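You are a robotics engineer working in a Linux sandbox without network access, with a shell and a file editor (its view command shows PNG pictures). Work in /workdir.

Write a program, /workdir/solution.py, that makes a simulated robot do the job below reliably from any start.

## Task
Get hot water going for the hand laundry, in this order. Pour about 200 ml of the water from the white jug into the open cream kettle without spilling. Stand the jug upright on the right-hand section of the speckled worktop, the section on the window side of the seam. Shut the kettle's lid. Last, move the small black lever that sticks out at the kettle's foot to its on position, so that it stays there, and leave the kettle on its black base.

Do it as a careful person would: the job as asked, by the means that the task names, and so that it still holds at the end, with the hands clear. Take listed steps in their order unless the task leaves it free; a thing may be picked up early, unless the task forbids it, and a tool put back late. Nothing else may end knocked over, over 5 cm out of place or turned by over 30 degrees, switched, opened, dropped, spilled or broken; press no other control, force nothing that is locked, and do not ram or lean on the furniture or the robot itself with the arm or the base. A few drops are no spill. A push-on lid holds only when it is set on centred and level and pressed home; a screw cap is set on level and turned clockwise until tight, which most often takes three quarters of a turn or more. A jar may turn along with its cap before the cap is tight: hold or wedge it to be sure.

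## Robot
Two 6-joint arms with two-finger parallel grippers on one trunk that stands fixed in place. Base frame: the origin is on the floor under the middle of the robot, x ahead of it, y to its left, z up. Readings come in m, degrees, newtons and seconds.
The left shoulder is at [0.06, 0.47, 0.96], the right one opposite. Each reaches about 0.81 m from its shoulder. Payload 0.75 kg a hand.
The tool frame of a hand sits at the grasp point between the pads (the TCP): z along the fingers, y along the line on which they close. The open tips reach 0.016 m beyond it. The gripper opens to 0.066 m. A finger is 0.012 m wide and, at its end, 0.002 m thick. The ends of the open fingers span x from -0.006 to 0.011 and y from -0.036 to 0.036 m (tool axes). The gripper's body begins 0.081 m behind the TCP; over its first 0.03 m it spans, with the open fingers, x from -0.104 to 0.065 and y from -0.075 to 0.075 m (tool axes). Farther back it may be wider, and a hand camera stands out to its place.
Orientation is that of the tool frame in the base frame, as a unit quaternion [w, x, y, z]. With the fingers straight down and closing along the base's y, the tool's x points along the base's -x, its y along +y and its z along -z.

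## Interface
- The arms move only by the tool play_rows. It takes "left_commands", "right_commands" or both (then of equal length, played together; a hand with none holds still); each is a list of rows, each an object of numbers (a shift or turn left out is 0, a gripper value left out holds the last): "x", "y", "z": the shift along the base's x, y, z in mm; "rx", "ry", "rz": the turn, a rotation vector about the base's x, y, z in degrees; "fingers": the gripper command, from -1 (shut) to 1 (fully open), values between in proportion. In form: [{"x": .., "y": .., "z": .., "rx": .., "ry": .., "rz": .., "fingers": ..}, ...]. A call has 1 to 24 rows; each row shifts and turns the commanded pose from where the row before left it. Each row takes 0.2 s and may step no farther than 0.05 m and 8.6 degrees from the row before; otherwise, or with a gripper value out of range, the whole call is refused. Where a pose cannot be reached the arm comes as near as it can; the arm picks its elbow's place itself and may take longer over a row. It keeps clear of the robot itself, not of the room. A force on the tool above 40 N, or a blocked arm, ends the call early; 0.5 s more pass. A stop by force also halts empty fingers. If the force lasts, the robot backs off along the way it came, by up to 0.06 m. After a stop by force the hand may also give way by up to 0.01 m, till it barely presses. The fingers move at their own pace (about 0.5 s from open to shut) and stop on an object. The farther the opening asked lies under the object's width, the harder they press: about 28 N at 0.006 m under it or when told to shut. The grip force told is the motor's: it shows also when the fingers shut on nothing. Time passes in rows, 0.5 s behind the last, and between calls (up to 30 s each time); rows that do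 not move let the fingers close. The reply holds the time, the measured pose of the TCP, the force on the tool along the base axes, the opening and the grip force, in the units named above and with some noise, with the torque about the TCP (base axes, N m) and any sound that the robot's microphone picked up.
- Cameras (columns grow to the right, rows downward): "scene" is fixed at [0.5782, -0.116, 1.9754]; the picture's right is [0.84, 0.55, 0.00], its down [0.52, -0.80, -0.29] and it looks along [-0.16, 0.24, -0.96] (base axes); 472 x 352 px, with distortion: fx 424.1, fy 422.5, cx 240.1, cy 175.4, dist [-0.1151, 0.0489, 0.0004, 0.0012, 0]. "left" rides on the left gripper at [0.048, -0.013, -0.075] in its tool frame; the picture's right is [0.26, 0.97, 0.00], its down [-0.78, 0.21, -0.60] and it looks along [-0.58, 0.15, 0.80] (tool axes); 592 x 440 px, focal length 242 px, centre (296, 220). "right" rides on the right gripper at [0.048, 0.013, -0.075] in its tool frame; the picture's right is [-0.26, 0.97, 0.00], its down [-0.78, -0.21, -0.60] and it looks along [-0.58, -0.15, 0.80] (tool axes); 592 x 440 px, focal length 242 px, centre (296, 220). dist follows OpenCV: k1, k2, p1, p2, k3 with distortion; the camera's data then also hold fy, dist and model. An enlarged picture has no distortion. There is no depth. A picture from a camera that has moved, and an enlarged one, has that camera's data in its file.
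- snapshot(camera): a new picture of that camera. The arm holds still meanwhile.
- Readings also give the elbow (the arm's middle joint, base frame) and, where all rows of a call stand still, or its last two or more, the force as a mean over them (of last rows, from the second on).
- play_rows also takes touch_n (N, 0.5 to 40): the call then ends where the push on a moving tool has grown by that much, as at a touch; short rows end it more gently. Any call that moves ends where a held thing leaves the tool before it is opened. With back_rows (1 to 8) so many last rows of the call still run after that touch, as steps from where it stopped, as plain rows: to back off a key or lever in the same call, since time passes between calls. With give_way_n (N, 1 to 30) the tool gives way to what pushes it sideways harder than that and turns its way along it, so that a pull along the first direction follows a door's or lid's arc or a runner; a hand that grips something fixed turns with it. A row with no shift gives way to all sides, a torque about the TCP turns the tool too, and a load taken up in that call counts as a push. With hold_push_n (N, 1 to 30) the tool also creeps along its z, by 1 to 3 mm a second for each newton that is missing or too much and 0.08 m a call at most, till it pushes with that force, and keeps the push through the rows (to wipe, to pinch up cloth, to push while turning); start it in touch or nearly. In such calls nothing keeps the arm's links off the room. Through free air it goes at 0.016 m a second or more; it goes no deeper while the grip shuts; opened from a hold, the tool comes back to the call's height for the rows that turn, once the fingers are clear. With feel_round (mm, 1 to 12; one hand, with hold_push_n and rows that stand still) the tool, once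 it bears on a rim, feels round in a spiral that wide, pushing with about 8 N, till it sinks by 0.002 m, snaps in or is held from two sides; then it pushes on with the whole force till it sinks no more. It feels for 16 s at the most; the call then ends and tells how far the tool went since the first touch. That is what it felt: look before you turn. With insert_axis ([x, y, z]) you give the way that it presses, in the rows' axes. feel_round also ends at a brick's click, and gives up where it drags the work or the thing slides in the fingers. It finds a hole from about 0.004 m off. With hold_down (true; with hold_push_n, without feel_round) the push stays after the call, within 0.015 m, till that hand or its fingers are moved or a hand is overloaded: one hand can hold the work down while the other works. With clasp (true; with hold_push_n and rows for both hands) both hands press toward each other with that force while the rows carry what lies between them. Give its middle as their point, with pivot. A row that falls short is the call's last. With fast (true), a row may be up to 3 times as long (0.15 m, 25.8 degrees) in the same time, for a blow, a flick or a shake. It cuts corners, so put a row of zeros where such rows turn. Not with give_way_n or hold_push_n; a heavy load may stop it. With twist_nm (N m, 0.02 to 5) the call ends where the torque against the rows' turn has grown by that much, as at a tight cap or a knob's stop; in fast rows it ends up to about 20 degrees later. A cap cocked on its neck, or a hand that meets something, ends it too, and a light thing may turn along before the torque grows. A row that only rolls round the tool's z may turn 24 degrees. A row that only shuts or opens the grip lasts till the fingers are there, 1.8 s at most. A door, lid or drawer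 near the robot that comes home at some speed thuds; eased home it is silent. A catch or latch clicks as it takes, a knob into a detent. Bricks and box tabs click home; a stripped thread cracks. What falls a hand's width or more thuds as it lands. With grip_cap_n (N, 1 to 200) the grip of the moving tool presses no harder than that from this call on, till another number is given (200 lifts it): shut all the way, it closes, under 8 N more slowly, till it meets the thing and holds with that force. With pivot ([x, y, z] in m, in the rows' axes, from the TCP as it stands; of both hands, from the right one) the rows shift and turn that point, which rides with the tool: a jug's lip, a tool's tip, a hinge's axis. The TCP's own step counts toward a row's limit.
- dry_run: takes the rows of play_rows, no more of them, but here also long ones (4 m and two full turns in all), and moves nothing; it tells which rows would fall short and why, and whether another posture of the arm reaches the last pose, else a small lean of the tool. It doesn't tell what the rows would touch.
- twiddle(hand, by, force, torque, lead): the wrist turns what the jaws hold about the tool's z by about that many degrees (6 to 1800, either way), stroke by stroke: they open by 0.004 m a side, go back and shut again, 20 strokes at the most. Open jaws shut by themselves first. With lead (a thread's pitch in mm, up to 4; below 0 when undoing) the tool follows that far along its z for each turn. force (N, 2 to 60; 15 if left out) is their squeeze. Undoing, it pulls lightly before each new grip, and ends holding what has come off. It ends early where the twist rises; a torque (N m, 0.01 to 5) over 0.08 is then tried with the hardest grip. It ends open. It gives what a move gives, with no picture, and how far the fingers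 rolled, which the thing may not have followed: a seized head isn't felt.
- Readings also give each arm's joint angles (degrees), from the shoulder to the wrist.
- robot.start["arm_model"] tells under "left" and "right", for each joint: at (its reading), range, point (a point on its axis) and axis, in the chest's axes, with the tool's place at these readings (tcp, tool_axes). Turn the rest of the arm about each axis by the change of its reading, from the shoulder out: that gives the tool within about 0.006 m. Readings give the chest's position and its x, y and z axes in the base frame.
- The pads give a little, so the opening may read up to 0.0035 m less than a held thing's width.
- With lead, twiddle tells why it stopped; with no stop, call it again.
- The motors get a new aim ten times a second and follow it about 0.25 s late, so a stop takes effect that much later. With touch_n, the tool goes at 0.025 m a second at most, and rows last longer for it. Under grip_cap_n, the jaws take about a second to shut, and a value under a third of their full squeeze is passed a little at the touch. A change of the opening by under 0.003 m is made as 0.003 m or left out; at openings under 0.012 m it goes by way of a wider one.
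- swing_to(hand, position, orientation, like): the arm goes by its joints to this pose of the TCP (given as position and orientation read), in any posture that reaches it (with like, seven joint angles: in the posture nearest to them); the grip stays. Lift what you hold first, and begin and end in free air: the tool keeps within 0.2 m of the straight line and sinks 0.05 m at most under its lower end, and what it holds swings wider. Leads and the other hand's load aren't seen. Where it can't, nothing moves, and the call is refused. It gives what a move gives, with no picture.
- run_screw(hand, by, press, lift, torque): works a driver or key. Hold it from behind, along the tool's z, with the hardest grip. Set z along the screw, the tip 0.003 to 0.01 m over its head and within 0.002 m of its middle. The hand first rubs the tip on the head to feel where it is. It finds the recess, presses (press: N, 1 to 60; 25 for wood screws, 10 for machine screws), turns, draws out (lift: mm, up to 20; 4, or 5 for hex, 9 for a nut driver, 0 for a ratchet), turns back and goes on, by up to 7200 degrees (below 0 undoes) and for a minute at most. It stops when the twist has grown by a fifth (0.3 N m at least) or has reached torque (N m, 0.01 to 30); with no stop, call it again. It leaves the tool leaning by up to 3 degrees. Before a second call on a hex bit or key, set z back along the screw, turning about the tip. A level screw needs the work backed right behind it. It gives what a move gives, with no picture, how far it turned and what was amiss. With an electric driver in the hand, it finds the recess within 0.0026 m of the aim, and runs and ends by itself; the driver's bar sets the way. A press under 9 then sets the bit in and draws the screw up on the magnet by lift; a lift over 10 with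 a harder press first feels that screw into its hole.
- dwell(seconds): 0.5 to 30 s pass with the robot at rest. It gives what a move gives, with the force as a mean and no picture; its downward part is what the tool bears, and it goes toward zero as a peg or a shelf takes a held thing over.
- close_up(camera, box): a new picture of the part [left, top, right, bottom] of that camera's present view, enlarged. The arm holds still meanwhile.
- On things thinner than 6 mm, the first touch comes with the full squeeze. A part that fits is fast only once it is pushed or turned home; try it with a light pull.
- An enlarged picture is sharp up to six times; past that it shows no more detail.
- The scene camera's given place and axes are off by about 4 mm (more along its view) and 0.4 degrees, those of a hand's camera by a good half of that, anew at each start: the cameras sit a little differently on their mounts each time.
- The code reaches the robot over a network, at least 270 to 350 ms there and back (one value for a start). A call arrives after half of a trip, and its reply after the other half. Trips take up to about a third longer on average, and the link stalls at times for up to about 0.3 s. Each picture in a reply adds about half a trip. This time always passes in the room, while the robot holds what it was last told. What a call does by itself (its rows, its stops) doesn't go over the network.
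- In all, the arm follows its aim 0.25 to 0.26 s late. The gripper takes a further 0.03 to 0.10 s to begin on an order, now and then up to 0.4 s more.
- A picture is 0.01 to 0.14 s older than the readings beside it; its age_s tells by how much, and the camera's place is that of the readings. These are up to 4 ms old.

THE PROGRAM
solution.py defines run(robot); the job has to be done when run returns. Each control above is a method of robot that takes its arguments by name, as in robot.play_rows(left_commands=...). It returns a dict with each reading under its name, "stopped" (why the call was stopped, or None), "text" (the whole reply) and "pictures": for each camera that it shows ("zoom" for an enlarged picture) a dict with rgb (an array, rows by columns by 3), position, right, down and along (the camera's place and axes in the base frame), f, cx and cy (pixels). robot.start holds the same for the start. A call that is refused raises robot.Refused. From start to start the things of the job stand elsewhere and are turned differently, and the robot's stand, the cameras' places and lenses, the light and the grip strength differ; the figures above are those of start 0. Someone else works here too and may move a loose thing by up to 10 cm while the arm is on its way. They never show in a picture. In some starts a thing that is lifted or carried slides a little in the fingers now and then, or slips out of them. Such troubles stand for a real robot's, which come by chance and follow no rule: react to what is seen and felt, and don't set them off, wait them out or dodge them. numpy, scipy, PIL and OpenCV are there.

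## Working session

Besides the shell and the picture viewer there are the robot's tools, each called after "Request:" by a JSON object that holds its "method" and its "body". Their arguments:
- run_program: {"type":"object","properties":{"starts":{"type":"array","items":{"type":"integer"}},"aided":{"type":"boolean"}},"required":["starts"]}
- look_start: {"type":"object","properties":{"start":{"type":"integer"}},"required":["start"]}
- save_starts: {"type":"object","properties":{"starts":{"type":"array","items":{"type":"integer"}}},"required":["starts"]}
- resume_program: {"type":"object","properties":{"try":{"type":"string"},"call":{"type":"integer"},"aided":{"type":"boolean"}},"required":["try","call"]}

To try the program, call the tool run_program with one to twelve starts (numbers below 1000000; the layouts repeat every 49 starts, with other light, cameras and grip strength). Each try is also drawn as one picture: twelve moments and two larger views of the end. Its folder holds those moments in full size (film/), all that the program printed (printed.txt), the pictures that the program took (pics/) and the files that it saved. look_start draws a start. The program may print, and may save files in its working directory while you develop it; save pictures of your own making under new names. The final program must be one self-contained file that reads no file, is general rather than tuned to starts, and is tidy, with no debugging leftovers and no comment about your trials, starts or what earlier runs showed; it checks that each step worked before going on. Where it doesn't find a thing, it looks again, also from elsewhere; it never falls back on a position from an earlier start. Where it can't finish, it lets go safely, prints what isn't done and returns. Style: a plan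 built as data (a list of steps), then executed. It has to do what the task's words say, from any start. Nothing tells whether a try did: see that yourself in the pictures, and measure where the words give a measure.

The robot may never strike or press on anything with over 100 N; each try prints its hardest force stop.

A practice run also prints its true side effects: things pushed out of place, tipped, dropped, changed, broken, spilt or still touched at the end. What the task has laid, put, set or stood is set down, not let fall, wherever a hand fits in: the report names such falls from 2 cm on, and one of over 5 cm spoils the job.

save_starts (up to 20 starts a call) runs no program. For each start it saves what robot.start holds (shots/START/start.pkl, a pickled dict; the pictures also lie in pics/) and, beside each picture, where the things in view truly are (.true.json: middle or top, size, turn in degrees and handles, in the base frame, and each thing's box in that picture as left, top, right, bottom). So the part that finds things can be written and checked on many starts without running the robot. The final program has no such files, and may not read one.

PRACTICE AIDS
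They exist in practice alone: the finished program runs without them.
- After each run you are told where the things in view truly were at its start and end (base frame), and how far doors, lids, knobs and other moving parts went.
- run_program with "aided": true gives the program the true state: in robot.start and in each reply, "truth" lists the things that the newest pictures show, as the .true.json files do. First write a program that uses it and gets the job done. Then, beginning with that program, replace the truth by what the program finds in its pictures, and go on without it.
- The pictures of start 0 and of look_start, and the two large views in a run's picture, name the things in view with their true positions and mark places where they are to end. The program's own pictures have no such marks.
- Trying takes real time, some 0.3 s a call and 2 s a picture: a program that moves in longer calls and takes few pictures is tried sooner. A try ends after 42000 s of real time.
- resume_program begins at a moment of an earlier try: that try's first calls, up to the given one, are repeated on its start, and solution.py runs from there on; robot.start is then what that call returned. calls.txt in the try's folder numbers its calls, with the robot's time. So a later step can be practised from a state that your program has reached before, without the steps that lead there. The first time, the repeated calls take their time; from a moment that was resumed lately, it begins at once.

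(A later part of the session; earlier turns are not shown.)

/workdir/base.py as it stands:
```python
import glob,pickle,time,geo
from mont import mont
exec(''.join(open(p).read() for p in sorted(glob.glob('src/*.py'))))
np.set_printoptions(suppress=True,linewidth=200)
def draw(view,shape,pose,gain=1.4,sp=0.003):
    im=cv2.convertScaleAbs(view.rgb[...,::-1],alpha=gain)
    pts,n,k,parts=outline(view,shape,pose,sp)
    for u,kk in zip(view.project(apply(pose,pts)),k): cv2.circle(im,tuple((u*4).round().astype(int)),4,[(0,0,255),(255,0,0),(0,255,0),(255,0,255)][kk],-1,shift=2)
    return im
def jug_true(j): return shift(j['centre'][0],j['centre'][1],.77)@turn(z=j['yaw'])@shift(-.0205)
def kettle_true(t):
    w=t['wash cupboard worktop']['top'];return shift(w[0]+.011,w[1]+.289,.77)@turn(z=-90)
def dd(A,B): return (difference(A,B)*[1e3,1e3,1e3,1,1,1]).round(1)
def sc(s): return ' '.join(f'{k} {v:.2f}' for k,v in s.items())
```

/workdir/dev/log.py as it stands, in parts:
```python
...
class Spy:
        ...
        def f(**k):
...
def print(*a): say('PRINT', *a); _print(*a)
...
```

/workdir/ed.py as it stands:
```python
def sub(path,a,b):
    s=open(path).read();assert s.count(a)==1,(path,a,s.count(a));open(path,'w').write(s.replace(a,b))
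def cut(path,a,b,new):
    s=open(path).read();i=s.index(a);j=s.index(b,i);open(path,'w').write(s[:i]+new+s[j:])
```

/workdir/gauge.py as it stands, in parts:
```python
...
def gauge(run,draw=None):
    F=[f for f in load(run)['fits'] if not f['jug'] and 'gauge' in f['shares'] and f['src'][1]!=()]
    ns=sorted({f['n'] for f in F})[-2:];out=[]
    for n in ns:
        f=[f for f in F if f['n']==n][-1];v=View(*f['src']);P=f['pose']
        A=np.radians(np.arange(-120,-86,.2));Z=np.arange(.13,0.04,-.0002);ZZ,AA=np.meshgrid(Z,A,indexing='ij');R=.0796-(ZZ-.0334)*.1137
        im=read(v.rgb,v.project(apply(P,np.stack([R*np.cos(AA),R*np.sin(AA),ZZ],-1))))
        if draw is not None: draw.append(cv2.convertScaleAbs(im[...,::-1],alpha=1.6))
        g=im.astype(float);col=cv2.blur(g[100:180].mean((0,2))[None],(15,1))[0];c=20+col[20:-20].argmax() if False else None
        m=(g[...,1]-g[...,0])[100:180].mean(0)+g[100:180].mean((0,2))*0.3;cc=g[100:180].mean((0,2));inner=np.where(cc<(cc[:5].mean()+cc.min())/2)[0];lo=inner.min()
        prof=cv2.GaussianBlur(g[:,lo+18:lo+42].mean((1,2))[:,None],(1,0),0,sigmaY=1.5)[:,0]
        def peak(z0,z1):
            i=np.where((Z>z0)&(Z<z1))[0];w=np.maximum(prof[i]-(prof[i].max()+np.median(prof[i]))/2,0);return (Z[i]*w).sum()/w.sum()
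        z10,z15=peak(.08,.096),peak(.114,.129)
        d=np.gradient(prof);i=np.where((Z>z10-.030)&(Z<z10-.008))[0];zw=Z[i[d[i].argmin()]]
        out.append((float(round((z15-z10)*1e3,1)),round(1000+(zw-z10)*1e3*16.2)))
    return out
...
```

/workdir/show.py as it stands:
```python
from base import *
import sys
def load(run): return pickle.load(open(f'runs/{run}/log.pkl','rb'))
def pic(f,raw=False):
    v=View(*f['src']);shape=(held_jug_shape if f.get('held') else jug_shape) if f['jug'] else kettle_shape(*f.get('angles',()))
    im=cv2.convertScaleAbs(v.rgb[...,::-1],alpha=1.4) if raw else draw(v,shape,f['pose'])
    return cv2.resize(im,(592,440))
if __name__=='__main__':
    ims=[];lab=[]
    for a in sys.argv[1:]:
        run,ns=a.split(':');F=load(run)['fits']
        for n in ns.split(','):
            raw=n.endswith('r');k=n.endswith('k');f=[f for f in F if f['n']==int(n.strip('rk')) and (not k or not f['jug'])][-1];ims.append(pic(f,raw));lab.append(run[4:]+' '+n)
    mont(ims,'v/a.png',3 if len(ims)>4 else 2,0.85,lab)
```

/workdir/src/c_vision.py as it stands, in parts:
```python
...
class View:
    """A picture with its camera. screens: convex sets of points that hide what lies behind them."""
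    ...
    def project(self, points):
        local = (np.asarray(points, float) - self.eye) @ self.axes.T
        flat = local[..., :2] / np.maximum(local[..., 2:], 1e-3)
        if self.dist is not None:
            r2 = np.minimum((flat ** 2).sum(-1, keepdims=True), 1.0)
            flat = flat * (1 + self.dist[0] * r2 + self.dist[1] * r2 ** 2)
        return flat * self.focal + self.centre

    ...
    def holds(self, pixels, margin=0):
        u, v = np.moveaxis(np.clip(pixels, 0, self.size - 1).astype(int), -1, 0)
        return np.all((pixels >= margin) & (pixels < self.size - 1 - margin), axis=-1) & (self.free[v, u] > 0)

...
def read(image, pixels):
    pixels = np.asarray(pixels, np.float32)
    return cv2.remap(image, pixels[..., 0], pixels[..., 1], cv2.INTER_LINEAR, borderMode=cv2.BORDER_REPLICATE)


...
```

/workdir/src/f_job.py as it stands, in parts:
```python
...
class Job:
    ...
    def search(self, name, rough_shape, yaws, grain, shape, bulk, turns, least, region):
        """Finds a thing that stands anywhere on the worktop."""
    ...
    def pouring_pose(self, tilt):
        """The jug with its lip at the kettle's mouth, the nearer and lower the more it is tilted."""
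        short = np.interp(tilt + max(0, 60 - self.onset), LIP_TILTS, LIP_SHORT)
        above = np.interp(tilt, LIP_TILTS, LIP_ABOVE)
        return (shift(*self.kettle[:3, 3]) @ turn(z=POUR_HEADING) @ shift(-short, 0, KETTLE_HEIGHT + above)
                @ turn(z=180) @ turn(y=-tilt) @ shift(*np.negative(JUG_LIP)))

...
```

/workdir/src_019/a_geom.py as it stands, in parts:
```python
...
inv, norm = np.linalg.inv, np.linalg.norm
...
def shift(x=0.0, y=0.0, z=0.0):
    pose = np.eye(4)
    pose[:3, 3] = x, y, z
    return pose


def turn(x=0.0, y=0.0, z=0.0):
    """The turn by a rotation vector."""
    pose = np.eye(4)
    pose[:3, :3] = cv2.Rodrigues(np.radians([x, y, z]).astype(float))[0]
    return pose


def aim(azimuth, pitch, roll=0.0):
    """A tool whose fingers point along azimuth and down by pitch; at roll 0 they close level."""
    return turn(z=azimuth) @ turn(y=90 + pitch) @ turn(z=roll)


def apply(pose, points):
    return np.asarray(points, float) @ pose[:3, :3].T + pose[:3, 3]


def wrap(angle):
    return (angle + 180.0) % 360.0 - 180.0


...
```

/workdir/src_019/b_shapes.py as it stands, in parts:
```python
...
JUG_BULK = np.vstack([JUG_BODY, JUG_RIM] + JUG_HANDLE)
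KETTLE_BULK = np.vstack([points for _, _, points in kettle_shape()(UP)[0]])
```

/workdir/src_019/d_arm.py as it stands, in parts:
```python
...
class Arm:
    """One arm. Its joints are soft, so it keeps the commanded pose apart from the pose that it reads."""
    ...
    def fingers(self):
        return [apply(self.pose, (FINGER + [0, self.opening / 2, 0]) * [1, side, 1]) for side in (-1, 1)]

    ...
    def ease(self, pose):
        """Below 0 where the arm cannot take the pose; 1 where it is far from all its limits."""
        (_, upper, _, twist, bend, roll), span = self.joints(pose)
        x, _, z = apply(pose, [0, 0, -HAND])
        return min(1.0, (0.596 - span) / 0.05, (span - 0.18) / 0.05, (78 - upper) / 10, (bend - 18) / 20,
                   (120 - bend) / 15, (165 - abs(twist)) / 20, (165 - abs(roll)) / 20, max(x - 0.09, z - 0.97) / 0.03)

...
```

View /workdir/runs/020_start12/film.png

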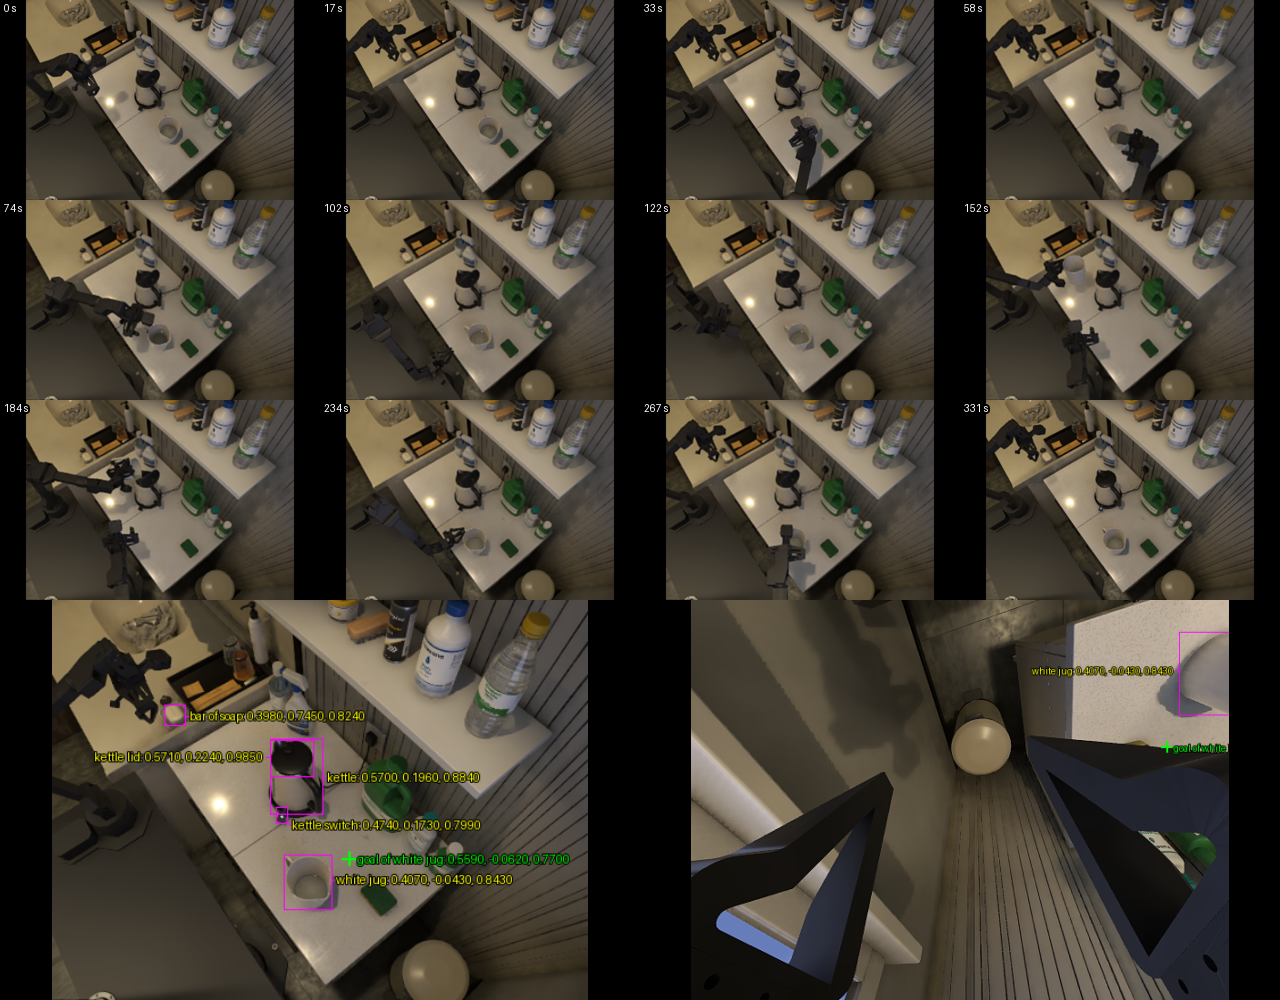

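View /workdir/v/a.png

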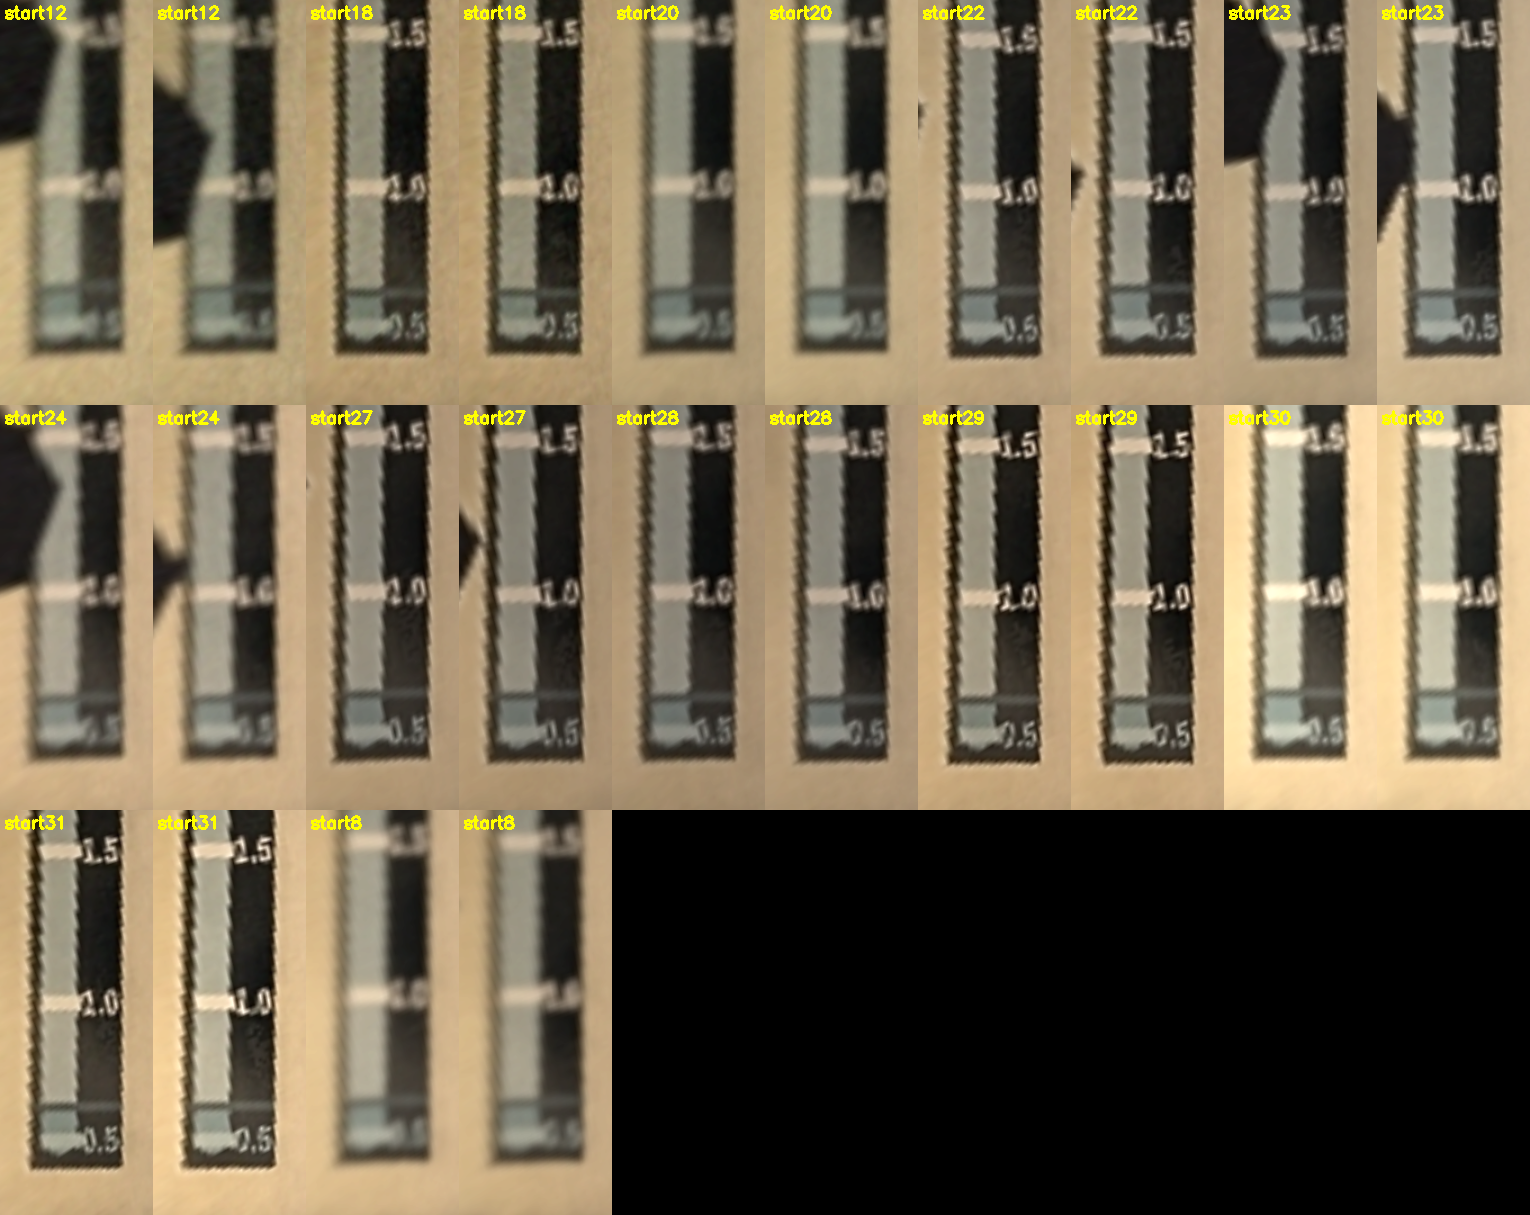

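```bash
cd /workdir && python - <<'E'
from ed import sub
sub('gauge.py',"lo=inner.min()","cc=g[230:280].mean((0,2));d0=np.diff(cv2.blur(cc[None],(5,1))[0]);lo=int(100+d0[100:160].argmax())-100")
E
python gauge.py $(ls runs | grep -E '^020_|^018_')
```

```text
018_start1 [(33.9, 658), (33.9, 654)]
018_start15 [(34.2, 650), (34.2, 648)]
018_start21 [(34.3, 633), (34.2, 632)]
018_start25 [(33.8, 642), (33.8, 643)]
018_start26 [(33.8, 646), (33.7, 644)]
018_start3 [(33.9, 634), (33.7, 637)]
018_start4 [(33.7, 638), (33.6, 638)]
018_start6 [(33.9, 641), (33.8, 640)]
020_start12 [(38.1, 649), (34.4, 651)]
020_start18 [(34.2, 635), (34.2, 636)]
020_start20 [(34.3, 635), (34.2, 636)]
020_start22 [(33.8, 657), (34.3, 653)]
020_start23 [(34.3, 645), (34.3, 639)]
020_start24 [(34.5, 632), (34.2, 635)]
020_start27 [(34.4, 650), (34.3, 651)]
020_start28 [(34.4, 637), (33.7, 640)]
020_start29 [(33.7, 647), (33.8, 647)]
020_start30 [(34.2, 652), (34.2, 653)]
020_start31 [(33.7, 641), (33.8, 641)]
020_start8 [(34.3, 634), (34.2, 632)]
```

```bash
cd /workdir && grep -E 'locate|look_closer|found jug|PRINT|seized|let go|watch' runs/020_start24/dev.txt | cut -c1-220; python - <<'E'
from show import *
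for run in sorted(glob.glob('runs/0[12][0-9]_start*')):
    try: L=load(run[5:])
    except Exception: continue
    T=[(f['n'],f['truth']) for f in L['fits'] if f.get('truth')]
    if not T: continue
    closes=[n for n,name,k,r in L['calls'] if name=='play_rows' and any(len(c)==1 and c[0].get('fingers')==-1 and len(c[0])==1 for kk,c in k.items() if kk.endswith('commands'))]
    c0=closes[0] if closes else 1e9
    pre=[np.array(t['centre']) for n,t in T if n<=c0+1]
    d=max(norm(p-pre[0]) for p in pre) if pre else -1
    if d>0.005: print(run,round(d,3))
E
```

```text
6 found jug [0.469 0.027 0.77 ] -63 true [  1.2 -16.8  -0.5   0.    0.   -0.1]
8       . ['travel', 'locate'] 19 r p [395. -12. 964.] lag [-2.6 -3.1 -5.5 -1.5  0.5 -0.1] F [ -9. -18.  -1.] w 0.0502
9   match jug locate [-17.3  34.4  -3.8   3.5   2.1   1.1] all 0.95 body 1.00 handle 0.94 rim 0.98
10       . ['locate', 'present_jug'] 2 r p [375.  -2. 997.] lag [-0.6 -0.5 -5.4 -1.  -0.1  0. ] F [-10. -25.  -6.] w 0.0502
13 found jug [0.469 0.027 0.77 ] -63 true [  1.2 -16.8  -0.5   0.    0.   -0.1]
14       . ['travel', 'locate'] 19 r p [384.   8. 960.] lag [-4.5 -3.3 -6.2 -1.3  0.5 -0.1] F [-10. -22.  -2.] w 0.0502
15   match jug locate [-1.1  0.4  0.8 -0.4  0.3  0.1] all 0.95 body 1.00 handle 0.91 rim 0.94
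21 seized r p [436.  -0. 890.] lag [-2.2  0.8 -1.7 -1.1 -0.3  0.1] F [0. 3. 7.] w 0.0061 ([0.473, 0.036, 0.844], -44.0, 2, [0.769, 0.919])
41 let go ([0.409, 0.018, 0.843], 76.0, 0, [0.77, 0.915])
45 found jug [ 0.405 -0.019  0.77 ] 76 true [  1.2 -16.8  -0.5   0.    0.   -0.1]
53       . ['travel', 'locate'] 24 l p [ 271.  246. 1085.] lag [-66.2 167.5 186.   -6.4  51.4  67. ] F [ 0. -0.  6.] w 0.0502
54       . ['travel', 'locate'] 20 l p [335.  81. 902.] lag [-1.5  1.9  3.5  0.3  0.4 -0.4] F [-0. -2.  4.] w 0.0502
55   match jug locate [-12.    1.3   4.3  -2.8   1.3  -0.5] all 0.88 body 0.98 handle 0.75
56       . ['look_closer', 'take_jug'] 3 l p [378.  80. 895.] lag [-5.1  3.1 -0.6  0.6  0.9 -0.7] F [-5.  9.  7.] w 0.0502
57   match jug look_closer [-0.2  1.3  0.9  0.1  0.  -0.3] all 0.96 body 0.99 handle 0.92
63 seized l p [417.  59. 902.] lag [-3.7  2.9  0.9 -0.3  1.3 -1. ] F [-6.  8.  6.] w 0.0087 ([0.409, 0.017, 0.843], 76.0, 1, [0.77, 0.917])
71 watch 26.7 est [0.389 0.404 1.034] 130 26.7 true ([0.384, 0.423, 1.031], 131.0, 26, [0.93, 1.132]) l p [ 371.  433. 1109.] lag [-3.8  2.3 -6.  -0.   1.6 -0.6] F [-6. 10. -7.] w 0.008
73 watch 41.5 est [0.412 0.384 1.047] 130 41.5 true ([0.407, 0.404, 1.044], 130.0, 41, [0.936, 1.152]) l p [ 408.  399. 1125.] lag [-4.3  1.9 -5.7 -0.5  1.7 -0.4] F [-6. 10. -6.] w 0.008
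75 watch 56.1 est [0.42  0.353 1.047] 130 56.1 true ([0.425, 0.385, 1.045], 129.0, 55, [0.938, 1.153]) l p [ 439.  366. 1122.] lag [-3.9  2.4 -6.5 -0.7  1.7 -0.1] F [-6. 10. -7.] w 0.008
78 watch 55.6 est [0.407 0.339 1.05 ] 130 55.6 true ([0.425, 0.385, 1.045], 130.0, 55, [0.938, 1.153]) l p [ 439.  366. 1122.] lag [-3.9  2.4 -6.5 -0.7  1.7 -0.1] F [-6. 10. -7.] w 0.008
82 watch 72.2 est [0.468 0.371 1.065] 130 72.2 true ([0.465, 0.393, 1.063], 129.0, 72, [0.964, 1.162]) l p [ 491.  358. 1131.] lag [-3.3  2.1 -5.3 -0.8  1.6  0.1] F [-11.   8.  -6.] w 0.0076
84 watch 75.0 est [0.441 0.341 1.064] 130 75.0 true ([0.443, 0.37, 1.063], 129.0, 74, [0.965, 1.161]) l p [ 471.  335. 1130.] lag [-3.1  2.1 -3.7 -1.   1.4  0. ] F [-9. 11. -6.] w 0.0076
86 watch 75.4 est [0.44  0.34  1.064] 130 75.4 true ([0.443, 0.37, 1.063], 129.0, 74, [0.965, 1.161]) l p [ 471.  335. 1130.] lag [-3.1  2.1 -3.7 -1.   1.4  0. ] F [-9. 11. -6.] w 0.0076
89 watch 23.6 est [0.409 0.414 1.031] 130 23.6 true ([0.403, 0.435, 1.029], 131.0, 23, [0.931, 1.127]) l p [ 390.  448. 1106.] lag [ 0.  -1.4 -5.3  0.4  2.4 -0.5] F [ 10. -11.  -2.] w 0.0076
106 let go ([0.429, 0.004, 0.843], 107.0, 0, [0.77, 0.915])
110 found jug [ 0.436 -0.032  0.77 ] 107 true [  0.7 -16.5  -0.5   0.    0.   -0.4]
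149 PRINT Done: 200 ml poured, jug stood down, lid shut, kettle on.
runs/016_start5 0.424
runs/017_start5 0.43
```

```bash
cd /workdir && grep -E 'take_bearings|match held' runs/020_start24/dev.txt | cut -c1-160; python show.py 020_start24:73,75,78,82,76k,69k
```

```text
68   match kettle take_bearings [-17.6  36.4   5.5   3.7   1.4   0.3] all 0.69 base 0.60 body 0.77 gauge 0.99 handle 0.59 lever 0.58 lid 0.64 mouth 0.63
69   match kettle take_bearings [ -0.8   3.1 -10.9  -0.6  -0.1   0. ] all 0.52 base 0.33 body 0.31 handle 0.77 lever 0.87 lid 0.61 mouth 0.59
71   match held [-13.    2.9   4.5   1.9   1.5  -0. ] all 0.75 body 0.33 mouth 0.95
73   match held [-1.2 -0.2  0.4  0.  -0.2 -0.2] all 0.75 body 0.29 mouth 0.99
75   match held [-11.  -13.1   0.9   0.1   0.3   0.3] all 0.66 body 0.63 mouth 0.75
76   match kettle take_bearings [-17.6  36.8   5.6   3.9   1.4   0.4] all 0.71 base 0.53 body 0.84 gauge 0.99 handle 0.61 lever 0.64 lid 0.65 mouth 0.66
77   match kettle take_bearings [ -0.8   3.1 -11.1  -0.6  -0.1   0. ] all 0.49 base 0.30 body 0.31 handle 0.79 lever 0.87 lid 0.55 mouth 0.41
78   match held [-13.5 -14.6   1.2  -0.5  -0.2   0.3] all 0.66 body 0.57 mouth 0.84
82   match held [23.9 24.2 -0.7 -1.  -1.4 -1.7] all 0.67 body 0.53 handle 0.37 mouth 0.89
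84   match held [-6.2 -6.6  0.4  0.8  0.9  0.8] all 0.67 body 0.67 handle 0.48 mouth 0.73
86   match held [-0.8 -0.7  0.   0.4  0.2 -0.5] all 0.70 body 0.73 handle 0.59 mouth 0.72
89   match held [11.1  5.1 -4.  -1.8  0.1  0.6] all 0.78 body 0.44 mouth 0.98
```

View /workdir/v/a.png

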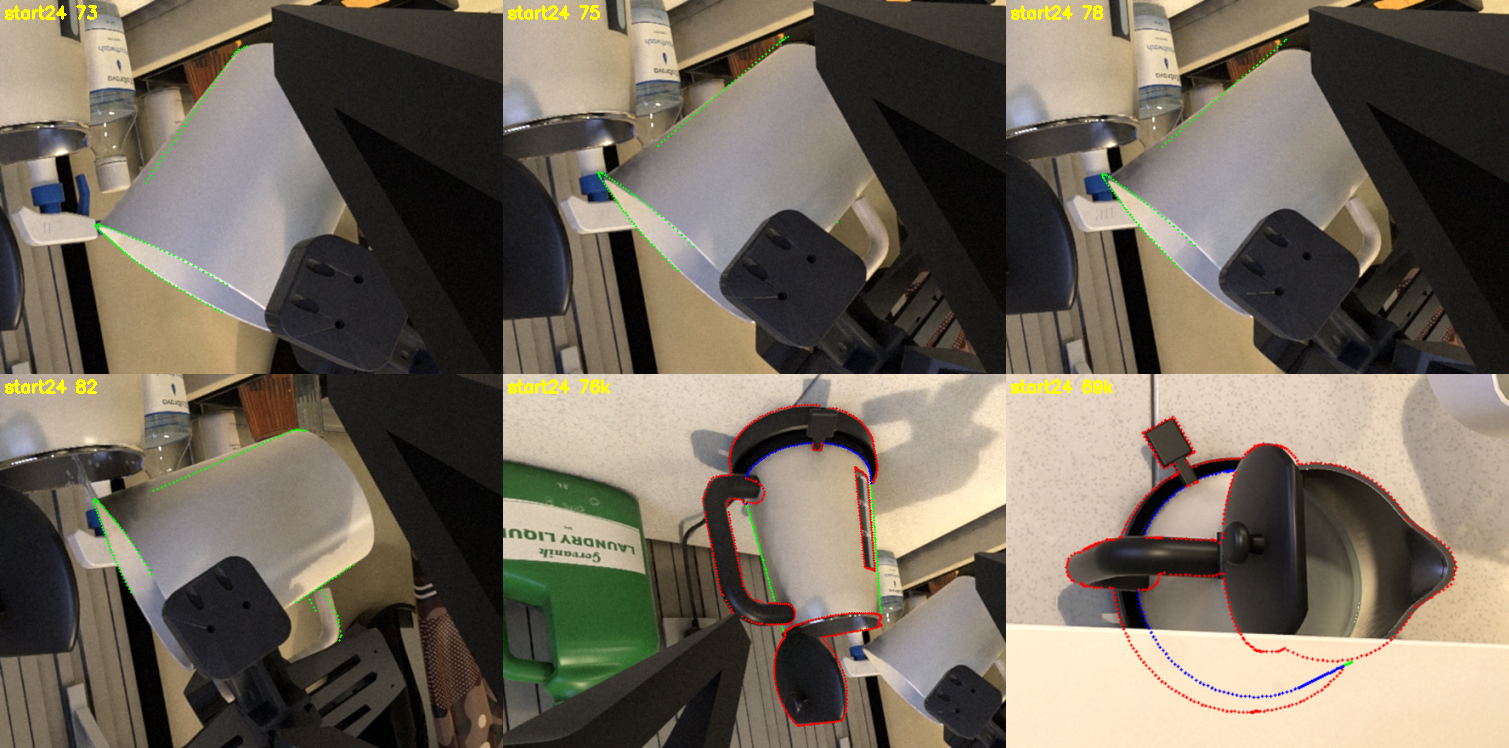

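```bash
cd /workdir && cat > t32.py <<'E'
from show import *
M=np.r_[np.c_[np.array([[-.26,.97,0],[-.78,-.21,-.6],[-.58,-.15,.8]]).T,[.048,.013,-.075]],[[0,0,0,1]]]
class J(Job):
    def __init__(s): pass
class R: start=dict(left_orientation=[0,0,1,0],left_position=[.3,.2,1.2],left_grip_width=.066,left_ft_force=[0,0,0],right_orientation=[0,0,1,0],right_position=[.3,-.4,1.2],right_grip_width=.066,right_ft_force=[0,0,0])
arm=Arm(R,'right')
j=J();j.onset=62
def vis(hand,K):
    C=hand@M;arm.pose=hand
    v=View(dict(rgb=np.zeros((440,592,3),np.uint8),position=C[:3,3],right=C[:3,0],down=C[:3,1],along=C[:3,2],f=242,cx=296,cy=220),arm.fingers())
    dist=cv2.distanceTransform(v.free,cv2.DIST_L2,3)-cv2.distanceTransform(1-v.free,cv2.DIST_L2,3)
    out=[]
    for t in (25,41,55,75):
        px=v.project(apply(j.pouring_pose(t),JUG_BULK));out.append(int(read(dist,px[None]).min()))
    px=v.project(apply(K,KETTLE_BULK));return out,round(v.holds(px).mean(),2),int(px[:,1].min())
for dx,dy,z,az,pitch,roll in [(-.26,-.19,1.05,a,p,r) for a in (60,66,72) for p in (38,32,26) for r in (0,-15,15)]:
    res=[]
    for kx,ky in ((.57,.267),(.52,.217)):
        K=j.kettle=shift(kx,ky,.77)@turn(z=-90);hand=shift(kx+dx,ky+dy,z)@aim(az,pitch,roll)
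        res.append(round(arm.ease(hand),2))
    print(az,pitch,roll,vis(hand,K),res)
E
python t32.py
```

```text
60 38 0 ([-12, -4, 7, 20], np.float64(0.76), 25) [np.float64(0.52), np.float64(0.34)]
60 38 -15 ([17, 15, 6, 0], np.float64(0.79), -8) [np.float64(0.52), np.float64(0.34)]
60 38 15 ([-43, -37, -24, -15], np.float64(0.76), 50) [np.float64(0.52), np.float64(0.34)]
60 32 0 ([-15, -2, 6, 16], np.float64(0.8), -10) [np.float64(0.04), np.float64(-0.06)]
60 32 -15 ([14, 20, 15, 4], np.float64(0.73), -51) [np.float64(0.04), np.float64(-0.06)]
60 32 15 ([-38, -34, -17, -13], np.float64(0.84), 22) [np.float64(0.04), np.float64(-0.06)]
60 26 0 ([-13, -2, 8, 16], np.float64(0.78), -54) [np.float64(-0.38), np.float64(-0.33)]
60 26 -15 ([11, 17, 24, 11], np.float64(0.57), -106) [np.float64(-0.38), np.float64(-0.33)]
60 26 15 ([-34, -24, -12, -7], np.float64(0.92), -11) [np.float64(-0.38), np.float64(-0.33)]
66 38 0 ([12, 18, 10, 5], np.float64(0.73), 23) [np.float64(0.48), np.float64(0.24)]
66 38 -15 ([11, -6, -14, -21], np.float64(0.81), -20) [np.float64(0.48), np.float64(0.24)]
66 38 15 ([-24, -11, -1, 8], np.float64(0.63), 57) [np.float64(0.48), np.float64(0.24)]
66 32 0 ([8, 19, 12, 8], np.float64(0.78), -12) [np.float64(-0.03), np.float64(-0.24)]
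66 32 -15 ([12, 1, -4, -16], np.float64(0.64), -67) [np.float64(-0.03), np.float64(-0.24)]
66 32 15 ([-19, -10, 4, 9], np.float64(0.67), 29) [np.float64(-0.03), np.float64(-0.24)]
66 26 0 ([10, 20, 16, 11], np.float64(0.77), -56) [np.float64(-0.53), np.float64(-0.7)]
66 26 -15 ([20, 10, 4, -9], np.float64(0.6), -125) [np.float64(-0.53), np.float64(-0.7)]
66 26 15 ([-11, -4, 9, 14], np.float64(0.79), -2) [np.float64(-0.53), np.float64(-0.7)]
72 38 0 ([25, 7, -10, -16], np.float64(0.73), 19) [np.float64(0.54), np.float64(0.26)]
72 38 -15 ([-10, -27, -31, -39], np.float64(0.78), -37) [np.float64(0.54), np.float64(0.26)]
72 38 15 ([0, 12, 21, 13], np.float64(0.54), 61) [np.float64(0.54), np.float64(0.26)]
72 32 0 ([19, 2, -8, -14], np.float64(0.78), -17) [np.float64(0.07), np.float64(-0.21)]
72 32 -15 ([-8, -17, -23, -34], np.float64(0.6), -87) [np.float64(0.07), np.float64(-0.21)]
72 32 15 ([2, 14, 13, 7], np.float64(0.64), 34) [np.float64(0.07), np.float64(-0.21)]
72 26 0 ([19, 5, -4, -10], np.float64(0.77), -62) [np.float64(-0.33), np.float64(-0.59)]
72 26 -15 ([1, -6, -12, -29], np.float64(0.6), -151) [np.float64(-0.33), np.float64(-0.59)]
72 26 15 ([9, 16, 11, 6], np.float64(0.75), 4) [np.float64(-0.33), np.float64(-0.59)]
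```

```bash
cd /workdir && grep -E '^(7|1[4-9]|2[0-9]) ' runs/020_start24/dev.txt | cut -c1-200; python - <<'E'
from show import *
import re
for d in sorted(glob.glob('runs/0[12][089]_start*')):
    T=open(d+'/dev.txt').read().split('\n');yaw=None;out=[]
    for l in T:
        if 'found jug' in l: m=re.search(r'\] (-?\d+) true',l);yaw=int(m[1])
        if ' stroke ' in l: st=l.split()[2:7]
        if ' seized ' in l and yaw is not None:
            m=re.search(r'w ([\d.]+) \(\[.*?\], ([-\d.]+), (\d+)',l)
            if m: out.append((st if not out else '',round(wrap(float(m[2])-yaw)),m[3]))
    print(d[5:],out)
E
python show.py 020_start24:9,15
```

```text
7 stroke right side -50 pitch 55 angle 126
14       . ['travel', 'locate'] 19 r p [384.   8. 960.] lag [-4.5 -3.3 -6.2 -1.3  0.5 -0.1] F [-10. -22.  -2.] w 0.0502
15   match jug locate [-1.1  0.4  0.8 -0.4  0.3  0.1] all 0.95 body 1.00 handle 0.91 rim 0.94
16       . ['settle', 'close_in'] 1 r p [389.  16. 968.] lag [-4.2 -0.4 -5.4 -0.9 -0.1  0.2] F [-10. -26.  -6.] w 0.0502
17       . ['settle', 'close_in'] 1 r p [389.  14. 966.] lag [-3.3  0.9 -6.4 -0.7 -0.2  0.2] F [-4. -8. -1.] w 0.0502
18       . ['close_in', 'present_jug'] 7 r p [427.   3. 907.] lag [-4.3  1.8 -0.8 -0.8  0.  -0. ] F [1. 4. 5.] w 0.0502
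19       . ['settle', 'close_in'] 2 r p [435.   0. 890.] lag [-4.1  1.1 -1.9 -0.9 -0.1 -0.1] F [2. 5. 5.] w 0.0502
20       . ['grip', 'close_in'] 1 r p [436.  -0. 890.] lag [-2.2  0.8 -1.7 -1.1 -0.3  0.1] F [0. 3. 7.] w 0.0061
21 seized r p [436.  -0. 890.] lag [-2.2  0.8 -1.7 -1.1 -0.3  0.1] F [0. 3. 7.] w 0.0061 ([0.473, 0.036, 0.844], -44.0, 2, [0.769, 0.919])
22       . ['present_jug'] 2 r p [433.  -2. 891.] lag [ -3.1  -2.1 -13.   -1.5   0.7   0.3] F [-13. -27.  -4.] w 0.0053
23       . ['settle', 'present_jug'] 2 r p [434.  -1. 895.] lag [ -5.9  -3.  -21.6  -2.8   1.1   0.4] F [-11. -19.  -7.] w 0.0053
24       . ['settle', 'present_jug'] 1 r p [436.  -0. 899.] lag [ -6.6  -2.9 -26.7  -3.5   1.2   0.4] F [ -7. -11.  -8.] w 0.0053
25       . ['present_jug'] 24 r p [459. -32. 918.] lag [-10.6 -63.3 -13.1  -1.2  -0.2 -55.6] F [-15. -13.  -6.] w 0.0049
26    TEXT None ['right hand out of reach, approached as far as the arm can: row 16 (row 16: the arm is stretched; short by 0.004 m and 3.0 degrees)']
26       . ['present_jug'] 16 r p [470.  24. 917.] lag [  0.4  -7.3 -13.5  -0.8   0.5  -4.1] F [-10.  -8.  -2.] w 0.0046
27    TEXT None ['right hand out of reach, approached as far as the arm can: row 1 (row 1: the arm is stretched; short by 0.003 m and 1.0 degrees)']
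27       . ['set_down', 'present_jug'] 2 r p [470.  23. 915.] lag [  0.4 -14.7  -8.2  -1.5   1.   -7.4] F [-6. -5. -1.] w 0.0046
28       . ['set_down', 'present_jug'] 2 r p [467.  24. 901.] lag [ -1.8 -14.3 -17.3  -1.8   2.   -7.2] F [17. 13.  3.] w 0.0049
29       . ['set_down', 'present_jug'] 2 r p [469.  23. 902.] lag [ -0.6 -14.6 -11.8  -1.5   1.8  -7.4] F [18. 13.  5.] w 0.0046
010_start2 []
018_start1 [(['right', 'side', '-80', 'pitch', '55'], 1, '3'), ('', -1, '0')]
018_start15 [(['right', 'side', '-127', 'pitch', '45'], -14, '6'), ('', 5, '0'), ('', 1, '1')]
018_start21 [(['left', 'side', '-44', 'pitch', '55'], -1, '1'), ('', -1, '1')]
018_start25 [(['right', 'side', '-60', 'pitch', '55'], 2, '1'), ('', 2, '1'), ('', 0, '3')]
018_start26 [(['right', 'side', '104', 'pitch', '55'], 8, '2'), ('', 0, '4')]
018_start3 [(['left', 'side', '-64', 'pitch', '55'], 0, '1'), ('', -1, '0')]
018_start4 [(['right', 'side', '-100', 'pitch', '55'], 1, '1'), ('', -2, '0')]
018_start6 [(['left', 'side', '64', 'pitch', '55'], 0, '0'), ('', 1, '5')]
019_start10 [(['right', 'side', '-110', 'pitch', '55'], -7, '4'), ('', -3, '0')]
019_start11 [(['left', 'side', '-44', 'pitch', '55'], -5, '1'), ('', -2, '0')]
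019_start12 [(['right', 'side', '110', 'pitch', '55'], 3, '1')]
019_start13 [(['right', 'side', '120', 'pitch', '55'], -1, '0'), ('', 1, '0')]
019_start14 [(['left', 'side', '-44', 'pitch', '55'], -3, '1'), ('', -1, '1')]
019_start16 [(['right', 'side', '-110', 'pitch', '55'], 13, '2'), ('', 0, '1')]
019_start17 [(['right', 'side', '134', 'pitch', '55'], -1, '0'), ('', 0, '0')]
019_start18 [(['right', 'side', '-110', 'pitch', '55'], -1, '1')]
019_start19 [(['right', 'side', '134', 'pitch', '55'], 6, '0'), ('', 0, '0')]
019_start20 [(['right', 'side', '70', 'pitch', '55'], -12, '1'), ('', -2, '0')]
019_start8 [(['right', 'side', '-90', 'pitch', '55'], 1, '1'), ('', -2, '0'), ('', 3, '5')]
019_start9 [(['right', 'side', '-110', 'pitch', '55'], -1, '1'), ('', 0, '1')]
020_start12 [(['right', 'side', '110', 'pitch', '55'], 2, '0'), ('', -4, '0')]
020_start18 [(['right', 'side', '-110', 'pitch', '55'], 0, '1'), ('', -1, '0')]
020_start20 [(['right', 'side', '70', 'pitch', '55'], -12, '3'), ('', -2, '0')]
020_start22 [(['right', 'side', '80', 'pitch', '55'], -12, '4'), ('', 0, '1')]
020_start23 [(['right', 'side', '-110', 'pitch', '55'], -5, '3'), ('', -3, '0')]
020_start24 [(['right', 'side', '-50', 'pitch', '55'], 19, '2'), ('', 0, '1')]
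020_start27 [(['right', 'side', '110', 'pitch', '55'], -10, '0'), ('', -1, '0')]
020_start28 [(['right', 'side', '-110', 'pitch', '55'], 6, '1'), ('', -3, '1')]
020_start29 [(['left', 'side', '134', 'pitch', '55'], 6, '1'), ('', 0, '1')]
020_start30 [(['left', 'side', '124', 'pitch', '55'], 6, '4'), ('', -1, '0')]
020_start31 [(['right', 'side', '-110', 'pitch', '55'], 9, '0'), ('', 0, '0')]
020_start8 [(['right', 'side', '-90', 'pitch', '55'], 4, '0'), ('', -2, '0')]
```

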